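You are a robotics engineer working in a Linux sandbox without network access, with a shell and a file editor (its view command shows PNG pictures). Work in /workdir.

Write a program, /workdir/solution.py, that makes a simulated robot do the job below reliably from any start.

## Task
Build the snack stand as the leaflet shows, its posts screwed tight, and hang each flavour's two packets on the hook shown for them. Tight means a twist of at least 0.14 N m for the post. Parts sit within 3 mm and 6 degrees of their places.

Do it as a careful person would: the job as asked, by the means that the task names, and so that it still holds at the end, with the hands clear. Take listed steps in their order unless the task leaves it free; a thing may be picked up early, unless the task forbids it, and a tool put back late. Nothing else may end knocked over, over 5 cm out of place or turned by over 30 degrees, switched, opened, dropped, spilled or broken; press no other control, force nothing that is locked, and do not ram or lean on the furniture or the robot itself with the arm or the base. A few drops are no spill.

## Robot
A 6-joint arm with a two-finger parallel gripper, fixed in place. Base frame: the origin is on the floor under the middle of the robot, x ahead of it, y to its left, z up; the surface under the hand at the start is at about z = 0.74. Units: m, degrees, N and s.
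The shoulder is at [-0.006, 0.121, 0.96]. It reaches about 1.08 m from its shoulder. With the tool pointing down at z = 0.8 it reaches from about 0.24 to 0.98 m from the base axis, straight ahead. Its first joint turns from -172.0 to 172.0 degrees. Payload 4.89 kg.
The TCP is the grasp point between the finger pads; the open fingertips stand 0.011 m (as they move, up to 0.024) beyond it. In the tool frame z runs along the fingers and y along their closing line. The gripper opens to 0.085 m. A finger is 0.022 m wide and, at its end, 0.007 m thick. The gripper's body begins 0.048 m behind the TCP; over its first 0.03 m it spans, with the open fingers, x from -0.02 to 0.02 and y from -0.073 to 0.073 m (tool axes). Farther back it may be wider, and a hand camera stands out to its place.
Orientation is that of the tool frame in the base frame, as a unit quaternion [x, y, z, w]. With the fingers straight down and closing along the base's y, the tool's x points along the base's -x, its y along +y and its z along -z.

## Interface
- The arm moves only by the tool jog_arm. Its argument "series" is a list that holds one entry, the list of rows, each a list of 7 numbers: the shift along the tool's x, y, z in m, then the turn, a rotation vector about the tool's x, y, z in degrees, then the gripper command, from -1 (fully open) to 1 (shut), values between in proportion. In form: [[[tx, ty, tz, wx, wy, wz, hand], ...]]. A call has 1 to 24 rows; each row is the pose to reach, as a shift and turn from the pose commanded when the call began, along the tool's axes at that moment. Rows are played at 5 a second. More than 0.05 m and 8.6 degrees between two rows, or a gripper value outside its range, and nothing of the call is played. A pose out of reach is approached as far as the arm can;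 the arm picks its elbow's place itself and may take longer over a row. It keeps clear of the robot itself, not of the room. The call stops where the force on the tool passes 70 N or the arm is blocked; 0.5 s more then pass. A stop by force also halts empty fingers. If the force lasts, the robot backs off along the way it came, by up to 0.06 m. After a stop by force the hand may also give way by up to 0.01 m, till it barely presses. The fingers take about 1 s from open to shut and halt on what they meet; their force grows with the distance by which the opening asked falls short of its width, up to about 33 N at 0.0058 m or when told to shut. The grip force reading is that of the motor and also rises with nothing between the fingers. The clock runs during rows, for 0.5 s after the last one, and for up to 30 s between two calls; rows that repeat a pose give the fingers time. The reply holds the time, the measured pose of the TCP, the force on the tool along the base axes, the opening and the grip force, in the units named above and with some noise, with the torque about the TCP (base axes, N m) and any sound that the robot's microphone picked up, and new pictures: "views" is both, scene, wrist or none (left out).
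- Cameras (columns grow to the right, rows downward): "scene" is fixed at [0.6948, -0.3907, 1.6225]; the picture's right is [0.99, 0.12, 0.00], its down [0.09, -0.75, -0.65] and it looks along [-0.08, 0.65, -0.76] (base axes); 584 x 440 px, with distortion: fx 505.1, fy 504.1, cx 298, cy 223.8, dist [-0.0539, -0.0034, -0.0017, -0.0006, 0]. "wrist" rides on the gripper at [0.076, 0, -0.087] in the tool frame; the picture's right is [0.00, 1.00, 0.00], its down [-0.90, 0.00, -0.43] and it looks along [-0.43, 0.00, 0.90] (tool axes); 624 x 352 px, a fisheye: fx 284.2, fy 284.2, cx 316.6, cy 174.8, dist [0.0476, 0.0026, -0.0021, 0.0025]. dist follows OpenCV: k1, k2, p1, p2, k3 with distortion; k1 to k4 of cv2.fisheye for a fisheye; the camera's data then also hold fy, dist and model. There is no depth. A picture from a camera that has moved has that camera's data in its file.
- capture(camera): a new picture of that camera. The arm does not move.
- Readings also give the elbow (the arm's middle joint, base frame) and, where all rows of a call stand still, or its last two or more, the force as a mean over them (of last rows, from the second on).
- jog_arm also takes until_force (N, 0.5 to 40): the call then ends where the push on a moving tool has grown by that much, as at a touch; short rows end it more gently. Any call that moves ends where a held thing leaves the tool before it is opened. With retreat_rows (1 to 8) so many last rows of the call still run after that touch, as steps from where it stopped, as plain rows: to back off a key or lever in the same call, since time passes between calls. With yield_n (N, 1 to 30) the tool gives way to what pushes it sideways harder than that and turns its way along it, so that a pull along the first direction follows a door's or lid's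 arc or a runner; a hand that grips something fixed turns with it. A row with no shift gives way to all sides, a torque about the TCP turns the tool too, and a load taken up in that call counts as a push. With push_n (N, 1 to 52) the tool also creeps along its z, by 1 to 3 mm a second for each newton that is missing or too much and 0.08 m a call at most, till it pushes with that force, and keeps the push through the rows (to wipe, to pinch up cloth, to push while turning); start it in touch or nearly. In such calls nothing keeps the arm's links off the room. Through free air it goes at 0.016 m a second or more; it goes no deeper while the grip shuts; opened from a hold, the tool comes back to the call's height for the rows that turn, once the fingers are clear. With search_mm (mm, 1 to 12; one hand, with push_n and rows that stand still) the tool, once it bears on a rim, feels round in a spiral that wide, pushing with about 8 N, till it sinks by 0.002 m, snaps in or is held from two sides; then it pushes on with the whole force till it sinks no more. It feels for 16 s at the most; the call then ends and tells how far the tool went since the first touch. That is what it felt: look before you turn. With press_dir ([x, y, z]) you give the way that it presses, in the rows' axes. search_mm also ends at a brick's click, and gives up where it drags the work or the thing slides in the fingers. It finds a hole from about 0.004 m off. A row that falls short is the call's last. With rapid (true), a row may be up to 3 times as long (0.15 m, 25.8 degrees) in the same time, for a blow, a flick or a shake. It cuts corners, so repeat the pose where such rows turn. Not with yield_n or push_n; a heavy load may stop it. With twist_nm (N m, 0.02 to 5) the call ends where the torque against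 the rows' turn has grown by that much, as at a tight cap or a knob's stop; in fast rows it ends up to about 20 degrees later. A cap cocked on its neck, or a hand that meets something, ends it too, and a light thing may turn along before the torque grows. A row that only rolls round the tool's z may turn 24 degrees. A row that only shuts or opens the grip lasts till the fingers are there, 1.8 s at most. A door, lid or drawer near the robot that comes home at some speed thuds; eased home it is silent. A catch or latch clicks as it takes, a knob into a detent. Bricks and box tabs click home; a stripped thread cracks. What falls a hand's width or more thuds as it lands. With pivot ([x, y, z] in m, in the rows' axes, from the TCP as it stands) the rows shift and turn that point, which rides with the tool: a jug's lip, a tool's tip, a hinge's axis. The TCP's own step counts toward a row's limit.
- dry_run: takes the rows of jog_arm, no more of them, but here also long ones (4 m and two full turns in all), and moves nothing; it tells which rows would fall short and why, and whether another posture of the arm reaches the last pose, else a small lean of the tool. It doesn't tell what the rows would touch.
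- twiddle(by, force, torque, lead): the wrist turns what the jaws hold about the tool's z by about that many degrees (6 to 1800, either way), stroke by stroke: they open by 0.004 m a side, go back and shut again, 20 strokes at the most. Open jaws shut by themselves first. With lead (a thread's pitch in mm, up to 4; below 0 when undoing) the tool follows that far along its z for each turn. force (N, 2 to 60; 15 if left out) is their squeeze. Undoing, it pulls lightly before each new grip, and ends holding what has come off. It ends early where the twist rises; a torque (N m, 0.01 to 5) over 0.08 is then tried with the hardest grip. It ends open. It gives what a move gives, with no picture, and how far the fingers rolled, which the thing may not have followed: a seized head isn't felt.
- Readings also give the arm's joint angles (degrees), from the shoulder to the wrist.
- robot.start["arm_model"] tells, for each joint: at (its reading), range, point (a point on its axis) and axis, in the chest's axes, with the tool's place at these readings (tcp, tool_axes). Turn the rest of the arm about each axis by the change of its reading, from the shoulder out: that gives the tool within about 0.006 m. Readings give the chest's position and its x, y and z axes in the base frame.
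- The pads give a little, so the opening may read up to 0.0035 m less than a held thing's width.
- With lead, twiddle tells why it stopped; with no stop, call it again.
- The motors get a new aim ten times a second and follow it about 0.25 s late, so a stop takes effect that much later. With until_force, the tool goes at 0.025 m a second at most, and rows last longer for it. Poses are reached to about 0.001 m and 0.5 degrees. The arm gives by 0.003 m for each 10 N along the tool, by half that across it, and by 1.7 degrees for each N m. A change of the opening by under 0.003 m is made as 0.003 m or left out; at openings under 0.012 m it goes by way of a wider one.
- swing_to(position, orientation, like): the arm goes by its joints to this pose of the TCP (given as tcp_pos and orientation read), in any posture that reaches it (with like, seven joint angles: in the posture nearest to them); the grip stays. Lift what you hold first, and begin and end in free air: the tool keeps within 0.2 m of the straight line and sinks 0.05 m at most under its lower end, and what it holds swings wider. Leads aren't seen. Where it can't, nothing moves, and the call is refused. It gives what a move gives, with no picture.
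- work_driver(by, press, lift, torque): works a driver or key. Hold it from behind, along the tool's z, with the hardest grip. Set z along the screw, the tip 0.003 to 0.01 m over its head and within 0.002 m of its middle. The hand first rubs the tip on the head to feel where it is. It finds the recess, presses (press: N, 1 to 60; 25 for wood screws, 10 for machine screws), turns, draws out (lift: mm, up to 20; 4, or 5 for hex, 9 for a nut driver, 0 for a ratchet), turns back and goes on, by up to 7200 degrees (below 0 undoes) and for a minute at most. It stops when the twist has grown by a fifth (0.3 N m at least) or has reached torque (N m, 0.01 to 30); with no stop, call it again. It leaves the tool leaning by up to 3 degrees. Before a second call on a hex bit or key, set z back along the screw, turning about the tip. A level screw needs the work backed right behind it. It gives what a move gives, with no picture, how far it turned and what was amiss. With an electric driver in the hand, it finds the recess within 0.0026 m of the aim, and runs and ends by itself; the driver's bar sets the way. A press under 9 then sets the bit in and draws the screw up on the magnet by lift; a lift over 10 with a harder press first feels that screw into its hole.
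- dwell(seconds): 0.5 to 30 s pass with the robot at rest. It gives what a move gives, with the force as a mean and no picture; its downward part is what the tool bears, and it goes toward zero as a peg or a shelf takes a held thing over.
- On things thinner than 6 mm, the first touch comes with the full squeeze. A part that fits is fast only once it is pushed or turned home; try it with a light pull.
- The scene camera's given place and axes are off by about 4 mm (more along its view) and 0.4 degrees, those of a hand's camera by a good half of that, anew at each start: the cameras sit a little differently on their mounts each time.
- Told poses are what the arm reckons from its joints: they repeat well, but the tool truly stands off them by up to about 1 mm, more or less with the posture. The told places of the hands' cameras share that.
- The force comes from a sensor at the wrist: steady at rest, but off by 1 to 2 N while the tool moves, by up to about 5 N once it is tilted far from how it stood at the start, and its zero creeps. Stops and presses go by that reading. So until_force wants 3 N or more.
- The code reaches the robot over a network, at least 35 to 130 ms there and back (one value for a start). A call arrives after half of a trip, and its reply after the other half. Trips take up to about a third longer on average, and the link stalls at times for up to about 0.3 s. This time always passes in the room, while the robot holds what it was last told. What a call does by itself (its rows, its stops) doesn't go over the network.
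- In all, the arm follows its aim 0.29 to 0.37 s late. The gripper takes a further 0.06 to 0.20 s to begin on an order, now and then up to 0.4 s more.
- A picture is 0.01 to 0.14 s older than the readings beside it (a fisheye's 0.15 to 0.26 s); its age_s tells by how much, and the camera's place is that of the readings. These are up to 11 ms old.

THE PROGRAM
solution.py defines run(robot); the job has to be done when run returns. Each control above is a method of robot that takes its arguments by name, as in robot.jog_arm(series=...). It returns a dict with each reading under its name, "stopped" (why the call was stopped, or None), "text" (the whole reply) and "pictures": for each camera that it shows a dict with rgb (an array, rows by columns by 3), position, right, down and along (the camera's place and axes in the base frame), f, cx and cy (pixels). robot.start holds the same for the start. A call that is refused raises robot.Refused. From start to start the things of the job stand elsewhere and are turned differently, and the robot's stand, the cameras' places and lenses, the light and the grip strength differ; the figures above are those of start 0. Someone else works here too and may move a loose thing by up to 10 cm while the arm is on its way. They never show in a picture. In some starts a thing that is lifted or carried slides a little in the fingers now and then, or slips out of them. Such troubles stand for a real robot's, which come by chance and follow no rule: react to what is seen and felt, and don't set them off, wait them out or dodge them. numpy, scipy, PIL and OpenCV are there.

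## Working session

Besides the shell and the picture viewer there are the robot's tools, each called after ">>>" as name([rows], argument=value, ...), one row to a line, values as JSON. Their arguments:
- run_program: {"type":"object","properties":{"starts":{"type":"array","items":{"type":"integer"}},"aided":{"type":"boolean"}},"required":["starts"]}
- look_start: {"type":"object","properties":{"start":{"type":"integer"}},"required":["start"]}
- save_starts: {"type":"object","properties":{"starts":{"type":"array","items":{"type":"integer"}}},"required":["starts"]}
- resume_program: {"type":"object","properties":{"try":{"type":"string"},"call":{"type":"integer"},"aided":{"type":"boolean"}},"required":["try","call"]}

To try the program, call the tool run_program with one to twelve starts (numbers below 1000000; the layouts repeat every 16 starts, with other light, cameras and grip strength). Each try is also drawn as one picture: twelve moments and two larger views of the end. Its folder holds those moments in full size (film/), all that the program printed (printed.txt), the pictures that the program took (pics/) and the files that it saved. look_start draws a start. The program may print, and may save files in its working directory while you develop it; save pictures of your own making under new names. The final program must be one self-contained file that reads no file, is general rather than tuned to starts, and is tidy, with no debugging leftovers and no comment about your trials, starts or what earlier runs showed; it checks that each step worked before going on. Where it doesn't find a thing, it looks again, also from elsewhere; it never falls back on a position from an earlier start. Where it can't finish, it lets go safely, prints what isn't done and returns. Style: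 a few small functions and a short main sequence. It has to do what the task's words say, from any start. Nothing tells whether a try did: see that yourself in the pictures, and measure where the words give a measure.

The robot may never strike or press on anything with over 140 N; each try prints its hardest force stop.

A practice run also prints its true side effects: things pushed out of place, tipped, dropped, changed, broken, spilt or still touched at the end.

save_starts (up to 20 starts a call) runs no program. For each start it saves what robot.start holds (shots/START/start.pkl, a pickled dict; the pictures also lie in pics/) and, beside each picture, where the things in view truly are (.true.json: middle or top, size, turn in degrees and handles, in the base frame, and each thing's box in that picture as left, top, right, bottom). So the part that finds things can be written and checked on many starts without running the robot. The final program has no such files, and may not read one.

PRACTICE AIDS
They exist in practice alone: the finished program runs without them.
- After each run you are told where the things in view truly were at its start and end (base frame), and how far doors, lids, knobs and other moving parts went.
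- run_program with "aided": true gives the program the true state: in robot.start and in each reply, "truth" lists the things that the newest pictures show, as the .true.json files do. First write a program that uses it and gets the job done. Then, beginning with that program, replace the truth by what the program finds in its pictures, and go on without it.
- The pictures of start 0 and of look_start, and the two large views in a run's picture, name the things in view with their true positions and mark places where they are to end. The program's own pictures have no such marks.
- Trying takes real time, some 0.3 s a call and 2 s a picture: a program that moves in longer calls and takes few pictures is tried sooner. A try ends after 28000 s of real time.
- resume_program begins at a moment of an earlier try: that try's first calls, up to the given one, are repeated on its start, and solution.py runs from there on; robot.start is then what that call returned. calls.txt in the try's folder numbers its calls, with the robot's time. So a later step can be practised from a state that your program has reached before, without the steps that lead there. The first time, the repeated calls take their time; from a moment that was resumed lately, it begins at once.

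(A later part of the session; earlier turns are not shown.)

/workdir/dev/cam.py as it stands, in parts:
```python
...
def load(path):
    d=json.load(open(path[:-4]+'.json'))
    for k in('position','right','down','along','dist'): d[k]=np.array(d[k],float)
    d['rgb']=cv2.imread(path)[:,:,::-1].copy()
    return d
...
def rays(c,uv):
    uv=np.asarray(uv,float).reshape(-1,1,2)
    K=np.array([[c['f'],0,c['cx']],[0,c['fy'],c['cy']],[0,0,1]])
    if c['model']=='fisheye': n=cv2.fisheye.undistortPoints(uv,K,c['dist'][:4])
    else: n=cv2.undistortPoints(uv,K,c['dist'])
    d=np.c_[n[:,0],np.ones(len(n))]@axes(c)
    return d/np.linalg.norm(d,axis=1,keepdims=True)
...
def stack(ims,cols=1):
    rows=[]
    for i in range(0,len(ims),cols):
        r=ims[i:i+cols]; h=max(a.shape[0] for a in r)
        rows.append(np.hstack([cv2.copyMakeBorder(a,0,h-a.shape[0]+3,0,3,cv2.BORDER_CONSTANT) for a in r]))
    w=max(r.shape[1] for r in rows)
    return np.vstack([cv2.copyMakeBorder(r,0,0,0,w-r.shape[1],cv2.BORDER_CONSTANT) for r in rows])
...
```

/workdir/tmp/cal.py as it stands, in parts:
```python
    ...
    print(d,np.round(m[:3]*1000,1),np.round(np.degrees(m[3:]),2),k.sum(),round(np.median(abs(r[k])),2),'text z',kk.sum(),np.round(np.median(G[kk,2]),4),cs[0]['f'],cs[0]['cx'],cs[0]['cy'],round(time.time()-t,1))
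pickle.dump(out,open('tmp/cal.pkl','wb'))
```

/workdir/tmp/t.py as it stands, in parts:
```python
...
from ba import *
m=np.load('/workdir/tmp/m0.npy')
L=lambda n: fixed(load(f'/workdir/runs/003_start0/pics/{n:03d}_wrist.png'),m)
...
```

View /workdir/tmp/a.png

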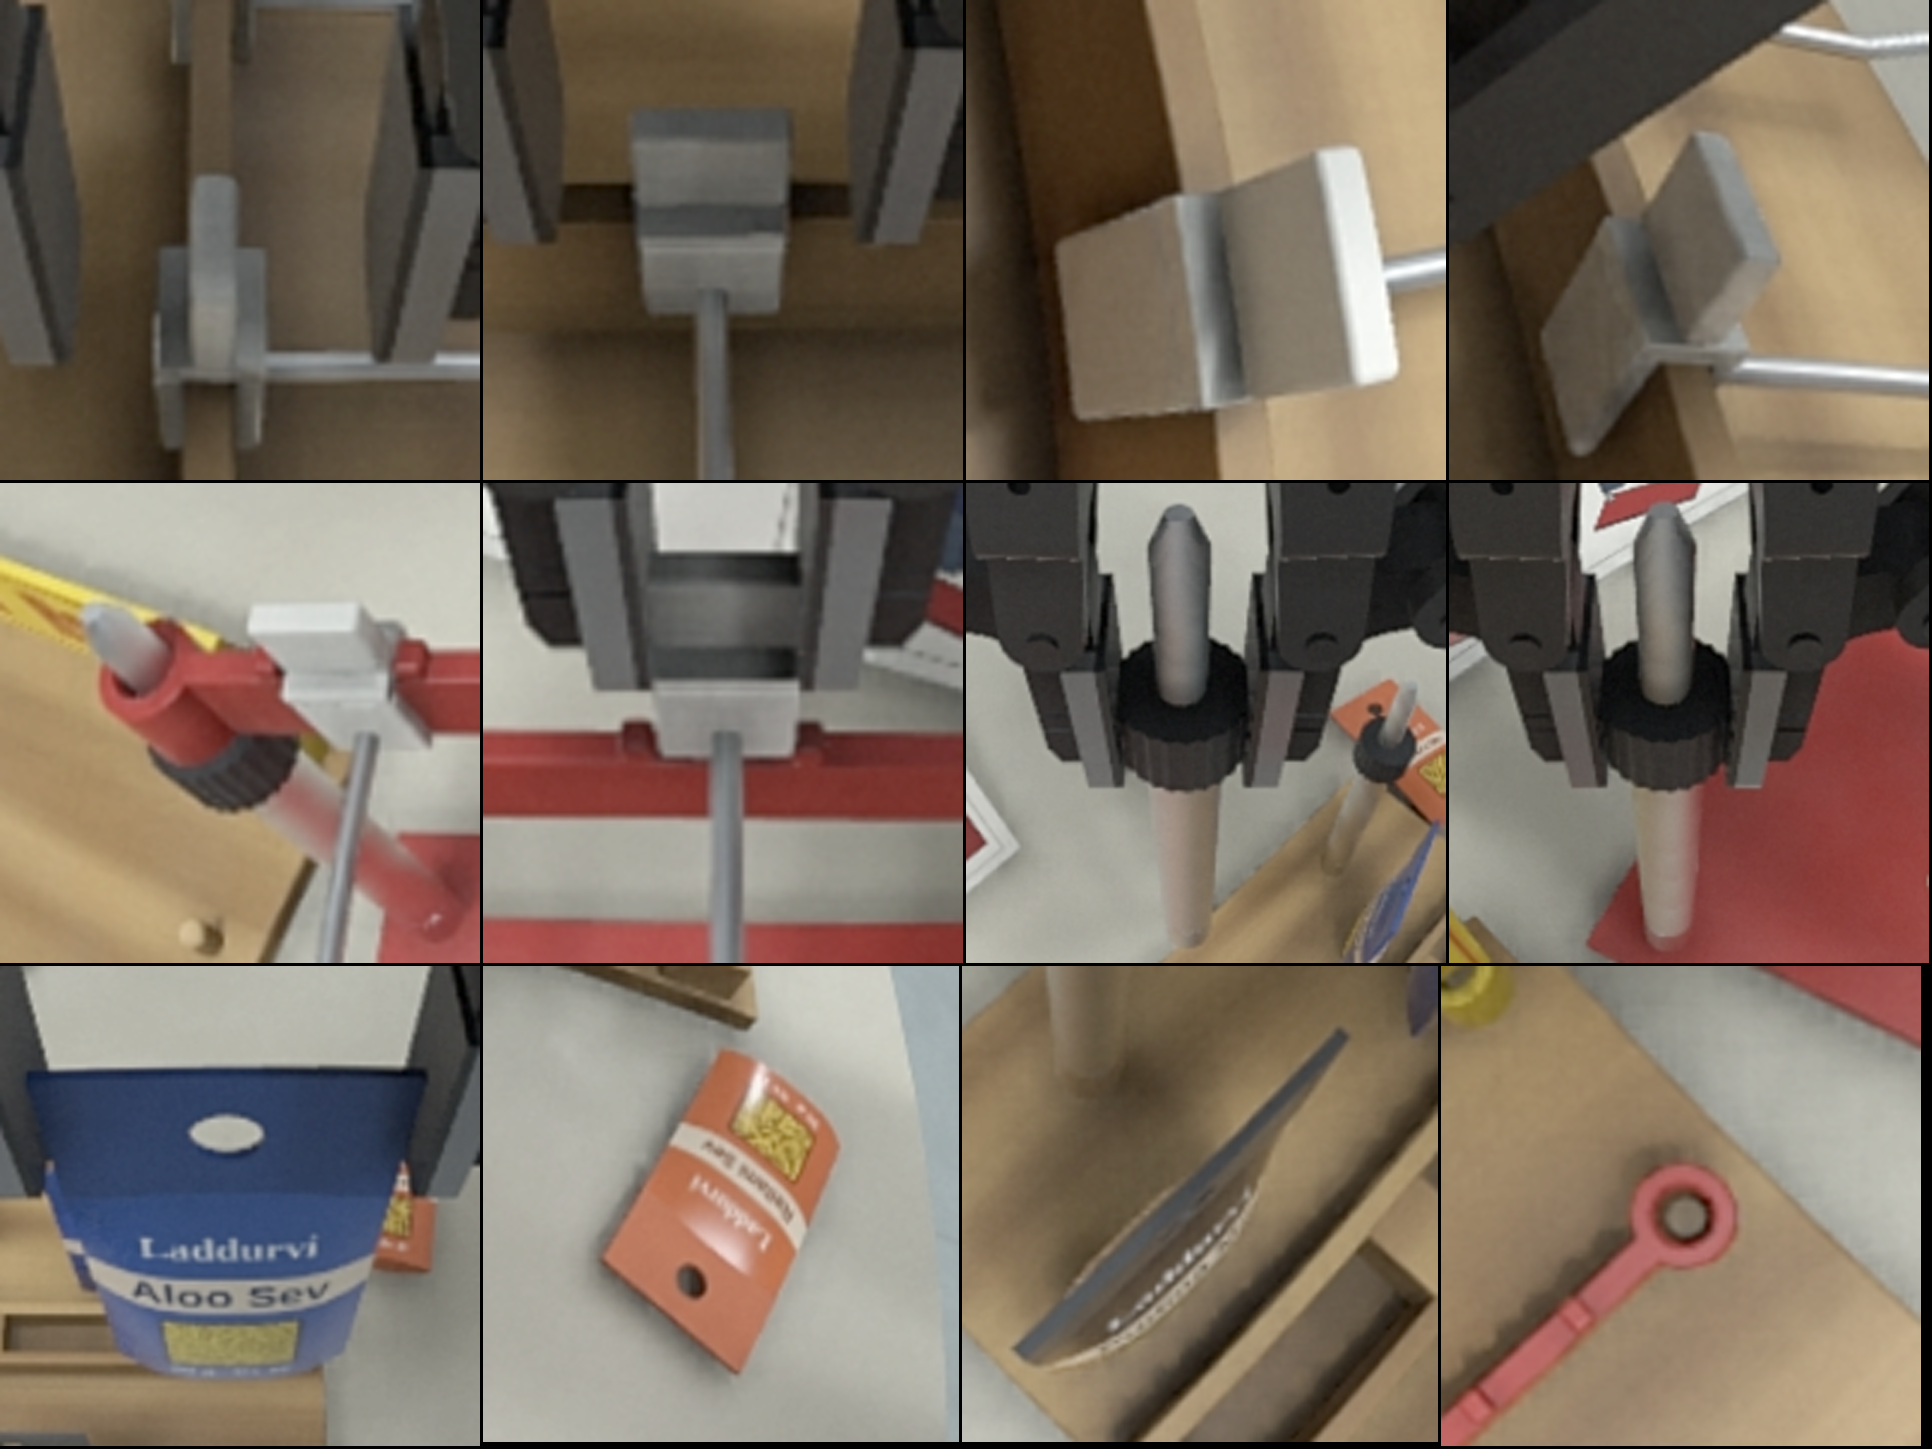

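```bash
mkdir -p /workdir/src; cd /workdir; cat > src/a_head.py <<'E'
"""Builds the snack stand: posts, rail, hooks, two rounds of packets, head sign.

Every thing is a set of coloured convex parts. The same parts are used to find it
in the hand camera's pictures, to measure it in the fingers, and to keep clear of it.
Poses are 4 x 4 matrices in metres; shapes and offsets are written in millimetres.
"""
import itertools
from functools import lru_cache

import cv2
import numpy as np
from scipy.spatial import ConvexHull
from scipy.spatial.transform import Rotation

cv2.setNumThreads(1)

MM = 0.001
TABLE = 0.74
UP = np.array([0.0, 0.0, 1.0])
FLAVOURS = ("blue", "black", "orange")  # aloo, pudina, ratlami: left to right on the leaflet
SEATS = (-79, 0, 79)


class Trouble(Exception):
    """A step did not work out."""


# ---------------------------------------------------------------- poses

def pose(position=(0, 0, 0), rotation=np.eye(3)):
    matrix = np.eye(4)
    matrix[:3, :3], matrix[:3, 3] = rotation, position
    return matrix


def shift(x=0, y=0, z=0):
    return pose(np.array([x, y, z]) * MM)


def turn(axis, degrees):
    c, s = np.cos(np.radians(degrees)), np.sin(np.radians(degrees))
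    i, j = {"x": (1, 2), "y": (2, 0), "z": (0, 1)}[axis]
    matrix = np.eye(4)
    matrix[i, i], matrix[i, j], matrix[j, i], matrix[j, j] = c, -s, s, c
    return matrix


def twist(step):
    """The pose given by a shift in millimetres and a rotation vector in degrees."""
    return pose(np.array(step[:3]) * MM, cv2.Rodrigues(np.radians(step[3:]))[0])


def untwist(matrix):
    return np.r_[matrix[:3, 3] / MM, Rotation.from_matrix(matrix[:3, :3]).as_rotvec(degrees=True)]


def inverse(matrix):
    return pose(-matrix[:3, 3] @ matrix[:3, :3], matrix[:3, :3].T)


def carry(matrix, points):
    return points @ matrix[:3, :3].T + matrix[:3, 3]


def unit(vectors):
    return vectors / (np.linalg.norm(vectors, axis=-1, keepdims=True) + 1e-12)


def bearing(vector):
    return np.degrees(np.arctan2(vector[1], vector[0]))


def angle(a, b):
    return np.degrees(np.arccos(np.clip(unit(a) @ unit(b), -1, 1)))

E
cat > src/b_shapes.py <<'E'

# ---------------------------------------------------------------- shapes

class Part:
    """A convex piece of one colour. Pieces without a colour only hide and block."""

    def __init__(self, colour, corners):
        self.colour = colour
        self.hull = ConvexHull(np.array(corners, float) * MM)
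        self.corners = self.hull.points[self.hull.vertices]
        self.planes = np.unique(self.hull.equations.round(6), axis=0)

    def outline(self, eye):
        """Both ends of the edges that bound the piece as seen from eye."""
        hull = self.hull
        facing = hull.equations[:, :3] @ eye + hull.equations[:, 3] > 0
        face, corner = np.nonzero(facing[:, None] & ~facing[hull.neighbors])
        return [hull.points[hull.simplices[face, (corner + k) % 3]] for k in (1, 2)]


def box(colour, xs, ys, zs):
    return Part(colour, list(itertools.product(xs, ys, zs)))


def rod(colour, start, end, diameter, end_diameter=None):
    axis = unit(np.subtract(end, start))
    a = unit(np.cross(axis, np.eye(3)[np.argmin(abs(axis))]))
    phases = np.arange(16)[:, None] * np.pi / 8
    ring = 0.506 * (np.cos(phases) * a + np.sin(phases) * np.cross(axis, a))
    return Part(colour, np.r_[start + ring * diameter, end + ring * (end_diameter or diameter)])


def pouch(colour, *sections):
    """A stretch of a packet's body from (height, thickness) sections shaped like a lens."""
    return Part(colour, [(x, side * (1 + (thickness / 2 - 1) * (1 - (x / 29) ** 2)), z)
                         for z, thickness in sections for x in np.linspace(-29, 29, 7) for side in (-1, 1)])


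def packet_parts(colour):
    return [box(colour, (-29, 29), (-1, 1), (78, 108)), pouch(colour, (78, 2), (66, 11), (54, 15)),
            pouch("white", (54, 15), (43, 17)), pouch(colour, (43, 17), (0, 17))]


ENDS = (-118, 118)
SHAPES = {
    "foot": [box("red", (-135, 135), (-62.5, 62.5), (0, 9))]
    + [rod(None, (x, 37.5, 9), (x, 37.5, 23), 8) for x in ENDS],
    "post": [rod(None, (0, 0, 0), (0, 0, 112), 16), rod("black", (0, 0, 112), (0, 0, 130), 25),
             rod("metal", (0, 0, 130), (0, 0, 159), 9), rod("metal", (0, 0, 159), (0, 0, 167), 9, 4)],
    "rail": [box("red", (-110, 110), (-3, 3), (0, 20))] + [rod("red", (x, 0, 0), (x, 0, 20), 19) for x in ENDS]
    + [box(None, (x + d - 1.5, x + d + 1.5), (-3, 3), (20, 24)) for x in SEATS for d in (-12, 12)],
    "hook": [box("metal", (-9, 9), (-2.5, 2.5), (2, 17)), box("metal", (-9, 9), (-6, 6), (-19, 2)),
             rod("metal", (0, -6, -11), (0, -70, -11), 4), rod("metal", (0, -70, -11), (0, -81, -7.5), 4)],
    "sign": [box("yellow", (-128, 128), (-2, 2), (20, 73))]
    + [rod("yellow", (x, 0, 0), (x, 0, 20), 17) for x in ENDS],
    "hook board": [box("wood", (-135, 135), (-125, 125), (0, 10)), box(None, (-105, 105), (-34, -28), (10, 40))],
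    "packet board": [box("wood", (-125, 125), (-110, 110), (0, 10))]
    + [box(None, (-120, 120), (y - 18, y + 18), (10, 28)) for y in (-80, -5)],
    "leaflet": [Part(None, [(x, y, z) for x in (-210, 210) for y, z in ((-97, 0), (97, 0), (60, 265))])],
    **{colour: packet_parts(colour) for colour in FLAVOURS},
}


def fingertip(width):
    """How far the fingertips stand beyond the TCP at this opening."""
    return 24.5 - 57.15 + np.sqrt(57.15 ** 2 - (width / 2 - 5.3) ** 2)


@lru_cache(None)
def hand_parts(width):
    """Fingers, linkage, body and camera in the tool's frame at an opening in whole millimetres."""
    half, tip = width / 2, fingertip(width)
    outlines = [(11, [(half, tip), (half + 7.5, tip), (half + 7.5, tip - 37.5), (half, tip - 37.5)]),
                (8, [(half + 7, tip - 1), (half + 14, tip - 4), (half + 20, tip - 22), (half + 7, tip - 37)]),
                (14, [(half + 7, tip - 36), (half + 20, tip - 22), (half + 31, tip - 44), (half + 7, tip - 50)]),
                (20, [(half + 5, tip - 42), (half + 15, tip - 36), (20, -95), (6, -95)]),
                (14, [(half + 20, tip - 44), (half + 31, tip - 44), (68, -95), (50, -100)])]
    fingers = [Part(None, [(x, side * y, z) for x in (-depth, depth) for y, z in outline])
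               for side in (-1, 1) for depth, outline in outlines]
    return fingers + [box(None, (-30, 30), (-40, 40), (-100, -66))]


class Thing:
    def __init__(self, kind, where, parts=None):
        self.kind, self.pose = kind, where
        self.parts = parts or SHAPES[kind]

    def point(self, x=0, y=0, z=0):
        return carry(self.pose, np.array([x, y, z]) * MM)

E
cat > dev/data.py <<'E'
"""dev helpers: datasets and truth -> Things"""
import sys,glob,json,pickle,re,numpy as np,cv2
sys.path.insert(0,'/workdir/dev')
from cam import stack
def loadsrc(*names):
    g={}
    for f in sorted(glob.glob('/workdir/src/*.py')):
        if not names or f.split('/')[-1][0] in names: exec(compile(open(f).read(),f,'exec'),g)
    return g
def pic(path):
    d=json.load(open(path[:-4]+'.json')); d['rgb']=cv2.imread(path)[:,:,::-1].copy(); return d
SURVEYS=sorted(glob.glob('/workdir/runs/00[67]_*'),key=lambda s:int(s.split('start')[1]))
KIND={'stand foot':'foot','hook rail':'rail','saddle hook':'hook','aloo sev packet':'blue','pudina mix packet':'black','ratlami sev packet':'orange','head sign':'sign','post':'post','hook board':'hook board','stand leaflet':'leaflet','packet board':'packet board'}
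CENTRE={'foot':(0,0,11.5),'rail':(0,0,12),'hook':(0,-37.5,-1),'blue':(0,0,54),'black':(0,0,54),'orange':(0,0,54),'sign':(0,0,36.5),'post':(0,0,83.5),'hook board':(0,0,20),'leaflet':(0,0,132.5),'packet board':(0,0,14)}
E
cat > tmp/t1.py <<'E'
import sys; sys.path.insert(0,'/workdir/dev')
from data import *
for f in sorted(glob.glob('/workdir/shots/15/pics/*true.json'))[:1]:
    for t in json.load(open(f)): print(t)
E
python3 tmp/t1.py | cut -c1-330 | head -8; cat runs/005_start0/calls.txt | head -5 | cut -c1-300; ls runs/005_start0; grep -n "139\|142" runs/005_start0/calls.txt | cut -c1-300 | head
```

```text
time_s
things
1 1.4 s jog_arm
2 4.5 s jog_arm
3 6.5 s jog_arm
4 8.5 s jog_arm
5 10.6 s jog_arm
calls.txt
film
film.png
pics
printed.txt
solution.py
139:139 507.2 s jog_arm
142:142 515.9 s jog_arm
```

```bash
cd /workdir; cat >> dev/data.py <<'E'
def from_truth(g,t):
    k=KIND[t['name']]
    T=g['pose'](t['centre'])@g['turn']('z',t['yaw'])@g['turn']('x',(t['tilt'] if k=='hook' else -t['tilt']))@g['shift'](*(-np.array(CENTRE[k])))
    return g['Thing'](k,T)
def truth(g,d): return [from_truth(g,t) for t in json.load(open(d+'/truth.json'))]
def cam_pose(p):
    M=np.array([p['right'],p['down'],p['along']]).T; u,_,vt=np.linalg.svd(M); T=np.eye(4); T[:3,:3]=u@vt; T[:3,3]=p['position']; return T
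def _nominal():
    from scipy.spatial.transform import Rotation
    L=[]
    for k in range(16):
        s=pickle.load(open(f'/workdir/shots/{k}/start.pkl','rb')); T=np.eye(4); T[:3,:3]=Rotation.from_quat(s['orientation']).as_matrix(); T[:3,3]=s['tcp_pos']
        L.append(np.linalg.inv(T)@cam_pose(s['pictures']['wrist']))
    M=np.mean(L,0); u,_,vt=np.linalg.svd(M[:3,:3]); M[:3,:3]=u@vt
    return M,np.std(L,0)
try: NOMINAL=np.load('/workdir/tmp/nominal.npy')
except Exception:
    NOMINAL,sd=_nominal(); print(NOMINAL.round(5),sd.round(5)); np.save('/workdir/tmp/nominal.npy',NOMINAL)
def reply(path,width=0.0853,camera='wrist'):
    from scipy.spatial.transform import Rotation
    p=pic(path); T=cam_pose(p)@np.linalg.inv(NOMINAL)
    return {'pictures':{camera:p},'tcp_pos':T[:3,3],'orientation':Rotation.from_matrix(T[:3,:3]).as_quat(),'gripper_width':width}
def survey(d): return [reply(f) for f in sorted(glob.glob(d+'/pics/*wrist.png'))[1:]]
def overlay(g,view,things,scale=3,marks=(),gamma=0.75):
    im=cv2.resize((255*(view.rgb[:,:,::-1]/255.)**gamma).astype(np.uint8),None,fx=scale,fy=scale,interpolation=cv2.INTER_CUBIC)
    px=lambda uv:((uv+0.5)*scale-0.5)*16
    for t in things:
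        eye=g['carry'](g['inverse'](t.pose),view.eye)
        for p in t.parts:
            for a,b in zip(*p.outline(eye)):
                uv=view.project(g['carry'](t.pose,a+(b-a)*np.linspace(0,1,8)[:,None]))
                if np.abs(uv).max()<900: cv2.polylines(im,[px(uv).astype(np.int32)],False,(0,255,0) if p.colour else (255,255,0),1,cv2.LINE_AA,4)
    for uv in marks: cv2.circle(im,tuple(px(uv).astype(int)),20,(255,0,255),-1,cv2.LINE_AA,4)
    return cv2.rotate(im,cv2.ROTATE_180)
E
cat > src/c_view.py <<'E'

# ---------------------------------------------------------------- pictures

class Lens:
    """What is learnt about the hand camera: its true seat and its colour cast."""

    def __init__(self):
        self.seat = np.eye(4)
        self.cast = None


class View:
    """One picture with its camera, the hand's place and the colours in it."""

    def __init__(self, reply, lens, camera="wrist"):
        self.data = reply["pictures"][camera]
        self.rgb, self.lens = self.data["rgb"], lens
        axes = np.array([self.data[name] for name in ("right", "down", "along")]).T
        self.told = pose(self.data["position"], Rotation.from_matrix(axes).as_matrix())
        self.hand = Thing("hand", tool_pose(reply), hand_parts(round(reply["gripper_width"] / MM)))

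    @property
    def pose(self):
        return self.told @ self.lens.seat

    @property
    def eye(self):
        return self.pose[:3, 3]

    def project(self, points):
        x, y, z = np.moveaxis(carry(inverse(self.pose), points), -1, 0)
        radius, k = np.hypot(x, y) + 1e-9, self.data["dist"]
        if self.data["model"] == "fisheye":
            a = np.arctan2(radius, z)
            scale = a * np.polyval([*k[3::-1], 1], a * a) / radius
        else:
            z = np.maximum(z, radius)
            scale = np.polyval([k[1], k[0], 1], (radius / z) ** 2) / z
        return np.stack([self.data["f"] * x * scale + self.data["cx"],
                         self.data["fy"] * y * scale + self.data["cy"]], -1)


def tool_pose(reply):
    return pose(reply["tcp_pos"], Rotation.from_quat(reply["orientation"]).as_matrix())
E
cat > tmp/t1.py <<'E'
import sys; sys.path.insert(0,'/workdir/dev')
from data import *
g=loadsrc('a','b','c'); globals().update(g)
m=np.load('tmp/m0.npy'); lens=Lens(); lens.seat=twist(np.r_[m[:3]*1000,np.degrees(m[3:])]); print(m)
T=truth(g,SURVEYS[0])
v=View(reply('runs/004_start0/pics/003_wrist.png',0.045),lens)
cv2.imwrite('tmp/a.png',overlay(g,v,T+[v.hand]))
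v=View(survey(SURVEYS[0])[3],lens)
cv2.imwrite('tmp/b.png',overlay(g,v,T+[v.hand]))
E
python3 tmp/t1.py
```

```text
[[ 7.0000e-05 -9.0259e-01 -4.3050e-01  7.5730e-02]
 [ 1.0000e+00  1.1000e-04 -6.0000e-05  3.0000e-05]
 [ 1.0000e-04 -4.3050e-01  9.0259e-01 -8.6630e-02]
 [ 0.0000e+00  0.0000e+00  0.0000e+00  1.0000e+00]] [[0.00099 0.0005  0.00105 0.00026]
 [0.      0.00108 0.00109 0.00032]
 [0.00117 0.00105 0.0005  0.00015]
 [0.      0.      0.      0.     ]]
[-0.00015747  0.00233344 -0.00422274  0.00216382  0.00151337  0.00136662]
```

View /workdir/tmp/a.png

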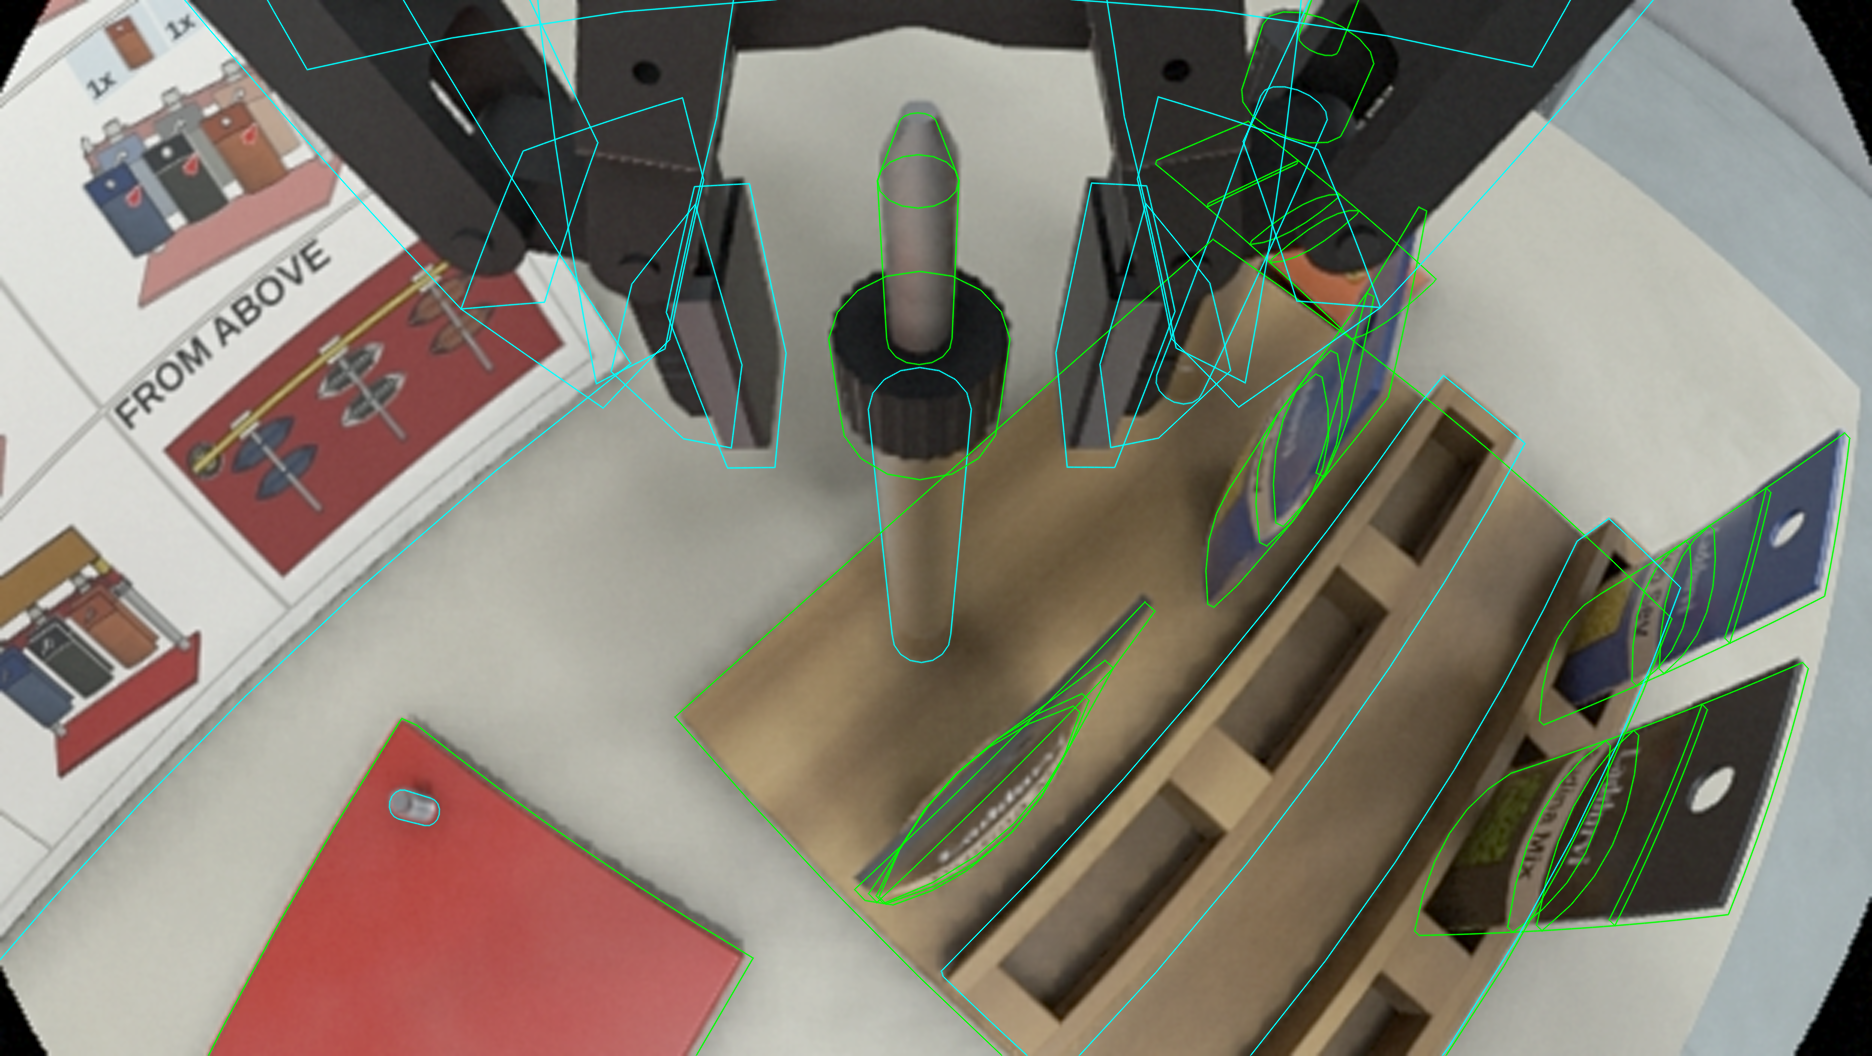

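View /workdir/tmp/b.png

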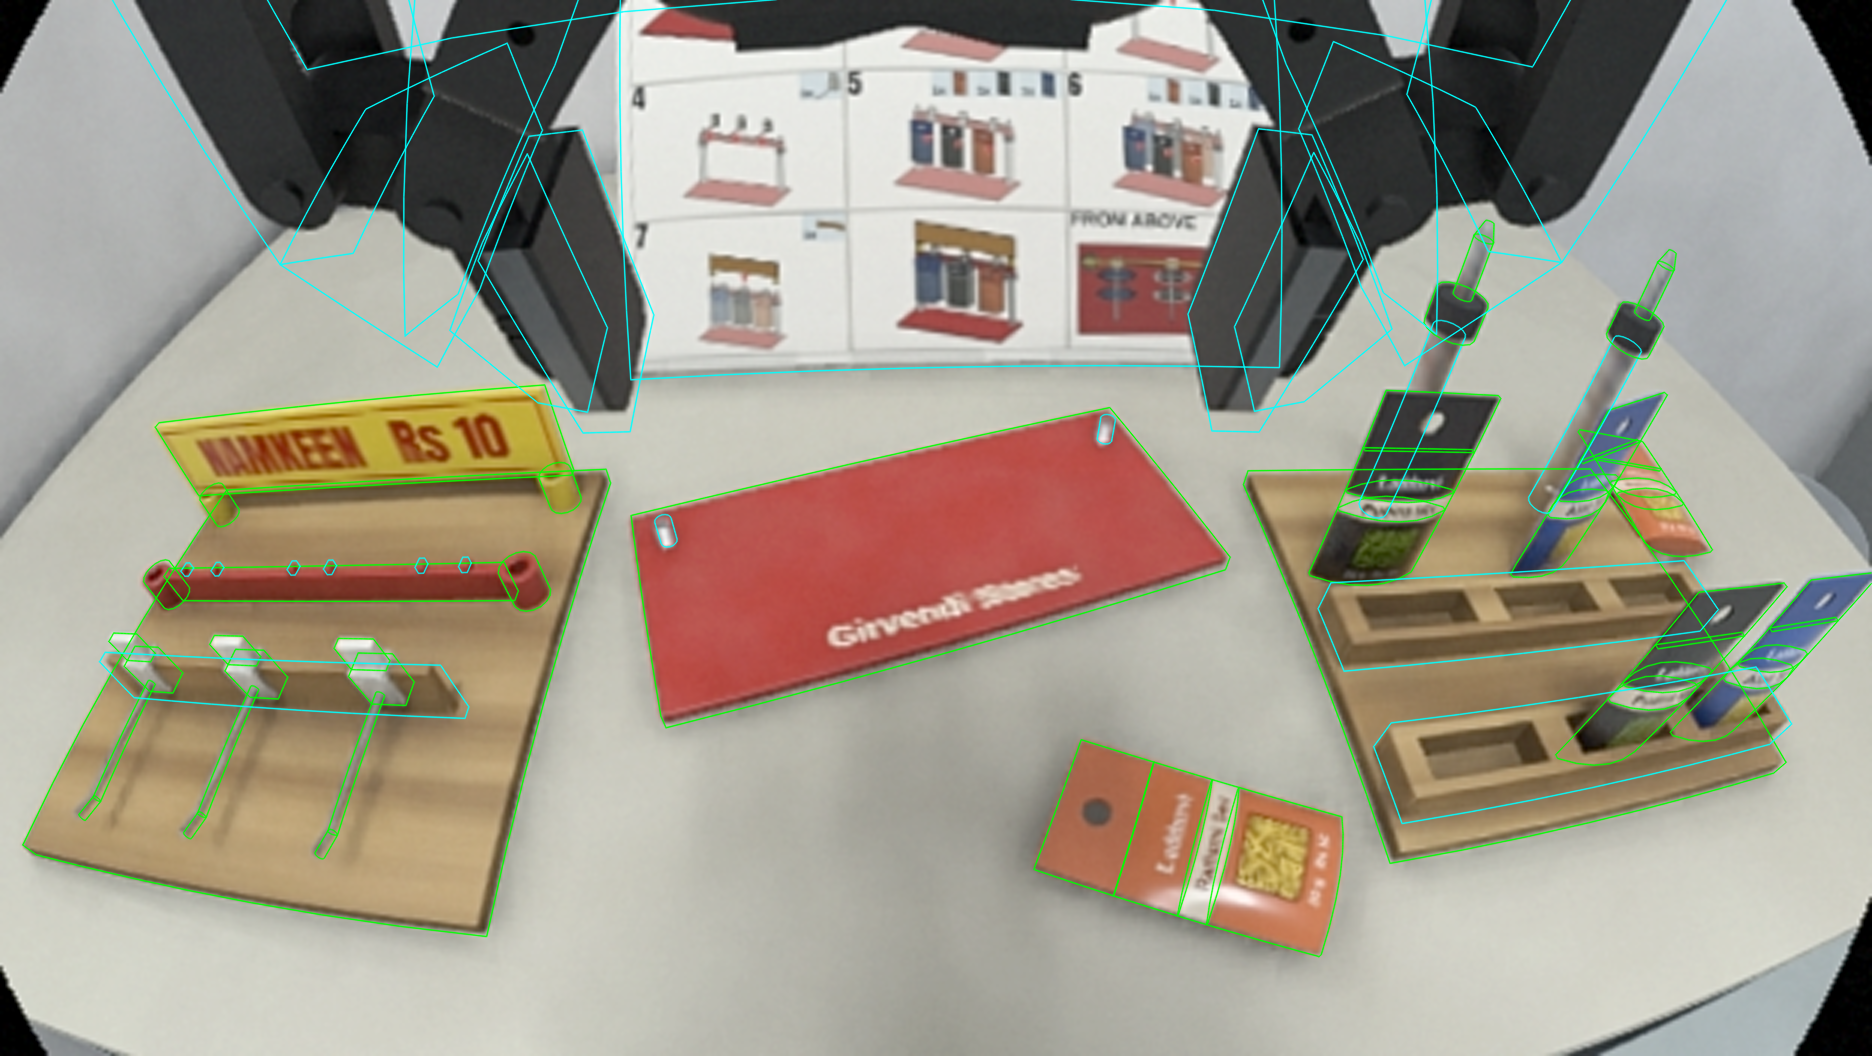

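```bash
cd /workdir; cat > tmp/t2.py <<'E'
import sys; sys.path.insert(0,'/workdir/dev')
from data import *
g=loadsrc('a','b','c'); globals().update(g)
cal=pickle.load(open('tmp/cal.pkl','rb'))
def first(eye,dirs,things):
    best=np.full(len(dirs),np.inf); lab=np.full(len(dirs),-1); names=[]
    for t in things:
        inv=inverse(t.pose); e=carry(inv,eye); d=dirs@inv[:3,:3].T
        for p in t.parts:
            num=-(p.planes[:,:3]@e+p.planes[:,3]); den=d@p.planes[:,:3].T; s=num/den
            a=np.where(den<0,s,-np.inf).max(1); b=np.where(den>0,s,np.inf).min(1)
            h=(a<b)&(a>0)&(a<best); best[h]=a[h]; lab[h]=len(names); names.append((t.kind,p.colour,t.parts.index(p)))
    return best,lab,names
from cam import rays
out={}
for d in SURVEYS:
    m=cal[d.replace('/workdir/','')]; lens=Lens(); lens.seat=twist(np.r_[m[:3]*1000,np.degrees(m[3:])])
    T=truth(g,d); S={}
    tb=[]
    for r in survey(d):
        v=View(r,lens); c=dict(v.data); c['dist']=np.array(c['dist']); c['right'],c['down'],c['along']=v.pose[:3,:3].T
        uu,vv=np.meshgrid(np.arange(0,624,2),np.arange(0,352,2)); uv=np.c_[uu.ravel(),vv.ravel()]
        dirs=rays(c,uv); dist,lab,names=first(v.eye,dirs,T+[v.hand])
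        P=v.eye+dirs*((0.74-v.eye[2])/np.minimum(dirs[:,2],-1e-3))[:,None]
        B=[t for t in T if t.kind=='packet board'][0]; q=carry(inverse(B.pose),P)
        names+=[('table',0,0),('floor',0,0)]
        lab[(lab<0)&(q[:,1]>-0.14)&(q[:,1]<0.25)&(q[:,0]<0.3)&(q[:,0]>-0.8)]=len(names)-2
        lab[(lab<0)&(q[:,1]<-0.26)&(q[:,1]>-0.5)&(abs(q[:,0])<0.3)]=len(names)-1
        lab[np.hypot(uv[:,0]-316,uv[:,1]-175)>300]=-1
        L=lab.reshape(uu.shape).astype(np.float32); k=np.ones((3,3)); ok=(cv2.erode(L,k)==cv2.dilate(L,k)).ravel()
        px=cv2.blur(v.rgb,(3,3))[uv[:,1],uv[:,0]]
        for i,n in enumerate(names):
            S.setdefault(n,[]).append(px[(lab==i)&ok])
        tb.append(np.percentile(S[('table',0,0)][-1],70,axis=0))
    print(d[-8:],np.round(np.median(tb,0)),np.round(np.array(tb)[:,1]))
    out[d]=({n:np.concatenate(x) for n,x in S.items()},np.median(tb,0))
pickle.dump(out,open('tmp/cols.pkl','wb'))
E
time python3 tmp/t2.py
```

```text
6_start0 [179. 179. 166.] [181. 170. 189. 177. 181. 166. 195. 173. 197. 160.]
6_start1 [197. 197. 180.] [203. 190. 200. 224. 220. 192. 191. 194. 200. 183.]
6_start2 [187. 184. 172.] [207. 173. 195. 185. 167. 180. 171. 185. 193. 183.]
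6_start3 [158. 168. 164.] [173. 156. 174. 165. 162. 167. 170. 173. 170. 148.]
6_start4 [164. 164. 154.] [170. 162. 175. 163. 171. 165. 166. 160. 160. 159.]
6_start5 [208. 202. 187.] [207. 224. 199. 199. 202. 203. 194. 204. 201. 199.]
6_start6 [156. 157. 149.] [158. 161. 135. 157. 157. 148. 165. 148. 161. 129.]
6_start7 [165. 172. 174.] [191. 159. 173. 180. 172. 161. 157. 175. 174. 163.]
6_start8 [189. 182. 160.] [196. 178. 182. 186. 173. 202. 182. 179. 210. 182.]
6_start9 [168. 160. 146.] [158. 164. 158. 150. 146. 175. 162. 161. 167. 154.]
_start10 [177. 174. 163.] [176. 157. 177. 167. 180. 157. 175. 172. 181. 158.]
_start11 [157. 168. 165.] [170. 144. 168. 183. 171. 180. 167. 156. 165. 140.]
_start12 [173. 182. 176.] [188. 186. 173. 195. 164. 181. 182. 174. 197. 178.]
_start13 [159. 158. 151.] [181. 181. 157. 175. 166. 146. 157. 144. 159. 156.]
_start14 [181. 190. 194.] [190. 189. 194. 187. 185. 207. 201. 188. 204. 182.]
_start15 [156. 152. 144.] [149. 180. 147. 151. 157. 154. 144. 151. 158. 154.]
_start20 [210. 207. 188.] [200. 208. 229. 206. 240. 220. 190. 184. 221. 205.]
_start26 [168. 168. 162.] [185. 169. 177. 190. 165. 167. 177. 162. 155. 155.]
_start31 [186. 182. 168.] [195. 205. 176. 183. 183. 181. 167. 167. 187. 161.]
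real	7m56.171s
user	10m18.689s
sys	0m17.693s
```

```bash
cd /workdir; cat > tmp/t3.py <<'E'
import pickle,numpy as np,cv2
O=pickle.load(open('tmp/cols.pkl','rb'))
names=[('table',0,0),('floor',0,0),('foot','red',0),('rail','red',0),('orange','orange',0),('orange','orange',1),('hook board','wood',0),('packet board',None,1),('sign','yellow',0),('blue','blue',0),('blue','blue',1),('black','black',0),('black','black',1),('black','white',2),('post','black',1),('hook','metal',0),('hook','metal',1),('post','metal',2),('leaflet',None,0)]
np.set_printoptions(suppress=True,linewidth=200)
ims=[]
for n in names:
    A=np.concatenate([S[n][np.random.randint(len(S[n]),size=2000)]/w for S,w in O.values() if n in S and len(S[n])]).astype(np.float32)
    hsv=cv2.cvtColor(A[None],cv2.COLOR_RGB2HSV)[0]; h=(hsv[:,0]+60)%360-60; c=hsv[:,1]*hsv[:,2]
    q=[2,10,50,90,98]
    print(f'{n[0]+str(n[2]):14}',' h',np.percentile(h,q).round(0),' s',np.percentile(hsv[:,1],q).round(2),' v',np.percentile(hsv[:,2],q).round(2),'c',np.percentile(c,q).round(2))
    im=np.zeros((200,360,3),np.uint8)
    for a,hh,s,v in zip(A[::3],h[::3],hsv[::3,1],hsv[::3,2]):
        im[199-int(s*199),int(min(179,max(0,(hh+20)*2 if n[0] not in('blue','floor') else (hh-170)*2)))]=np.clip(a[::-1]*200+30,0,255)
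        im[199-int(s*199),180+int(min(179,v*120))]=np.clip(a[::-1]*200+30,0,255)
    for x in range(0,180,20): im[::4,x]=90
    for x in range(180,360,24): im[::4,x]=90
    im[::40,::4]=90
    cv2.putText(im,n[0]+str(n[2]),(0,12),0,.5,(255,255,255)); ims.append(im)
import sys; sys.path.insert(0,'dev'); from cam import stack
cv2.imwrite('tmp/a.png',stack(ims,5))
E
python3 tmp/t3.py
```

```text
table0          h [-42.   6.  72. 242. 282.]  s [0.   0.   0.01 0.02 0.04]  v [0.58 0.71 0.93 1.09 1.17] c [0.   0.   0.01 0.02 0.03]
floor0          h [206. 208. 211. 217. 227.]  s [0.11 0.14 0.16 0.18 0.19]  v [0.15 0.31 0.89 1.   1.07] c [0.02 0.05 0.14 0.16 0.17]
foot0           h [-14.  -7.  -1.   1.   4.]  s [0.23 0.36 0.61 0.68 0.71]  v [0.62 0.74 0.93 1.07 1.2 ] c [0.25 0.35 0.52 0.65 0.7 ]
rail0           h [-3.  1.  5.  8. 12.]  s [0.44 0.6  0.71 0.79 0.84]  v [0.32 0.37 0.55 0.85 1.  ] c [0.25 0.28 0.39 0.52 0.58]
orange0         h [ 7. 11. 14. 18. 43.]  s [0.17 0.41 0.6  0.69 0.72]  v [0.41 0.52 0.79 1.11 1.23] c [0.14 0.29 0.45 0.6  0.7 ]
orange1         h [ 1. 12. 15. 18. 31.]  s [0.08 0.23 0.56 0.7  0.76]  v [0.39 0.53 0.9  1.18 1.34] c [0.1  0.2  0.42 0.63 0.73]
hook board0     h [27. 29. 31. 34. 35.]  s [0.31 0.34 0.4  0.45 0.48]  v [0.38 0.49 0.78 0.96 1.04] c [0.15 0.2  0.3  0.38 0.41]
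packet board1   h [25. 28. 31. 33. 34.]  s [0.26 0.32 0.4  0.55 0.73]  v [0.17 0.26 0.55 0.82 0.95] c [0.09 0.12 0.21 0.31 0.36]
sign0           h [16. 22. 43. 49. 51.]  s [0.52 0.65 0.76 0.87 0.94]  v [0.43 0.54 0.79 1.02 1.17] c [0.37 0.44 0.6  0.73 0.79]
blue0           h [ 51. 224. 227. 232. 245.]  s [0.12 0.32 0.55 0.66 0.69]  v [0.34 0.4  0.58 0.9  1.09] c [0.08 0.16 0.31 0.48 0.64]
blue1           h [221. 223. 226. 234. 249.]  s [0.13 0.29 0.53 0.7  0.76]  v [0.32 0.41 0.66 0.96 1.17] c [0.07 0.13 0.36 0.54 0.69]
black0          h [-44.  -8. 184. 248. 286.]  s [0.01 0.04 0.13 0.26 0.41]  v [0.14 0.17 0.28 0.48 0.74] c [0.   0.01 0.03 0.09 0.21]
black1          h [-43.  -2. 187. 244. 282.]  s [0.02 0.04 0.14 0.37 0.48]  v [0.14 0.18 0.3  0.6  0.96] c [0.01 0.01 0.05 0.1  0.16]
black2          h [-13.  10.  22. 225. 245.]  s [0.02 0.05 0.09 0.17 0.26]  v [0.26 0.48 0.8  1.03 1.28] c [0.02 0.04 0.07 0.11 0.15]
post1           h [-46.   5. 225. 262. 288.]  s [0.02 0.05 0.11 0.17 0.2 ]  v [0.14 0.16 0.21 0.3  0.35] c [0.   0.01 0.02 0.05 0.06]
hook0           h [-49.  -9. 227. 261. 286.]  s [0.01 0.02 0.04 0.19 0.3 ]  v [0.56 0.63 0.9  1.29 1.4 ] c [0.01 0.02 0.04 0.13 0.19]
hook1           h [-40.  10.  29. 245. 276.]  s [0.01 0.02 0.08 0.37 0.4 ]  v [0.42 0.51 0.62 0.95 1.09] c [0.01 0.01 0.07 0.22 0.25]
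post2           h [-55. -39.   5. 280. 296.]  s [0.01 0.03 0.06 0.12 0.19]  v [0.3  0.41 0.56 0.69 0.75] c [0.01 0.02 0.03 0.07 0.1 ]
leaflet0        h [-33.  -4. 227. 244. 275.]  s [0.03 0.04 0.06 0.42 0.6 ]  v [0.27 0.52 1.06 1.32 1.42] c [0.02 0.03 0.07 0.27 0.37]
```

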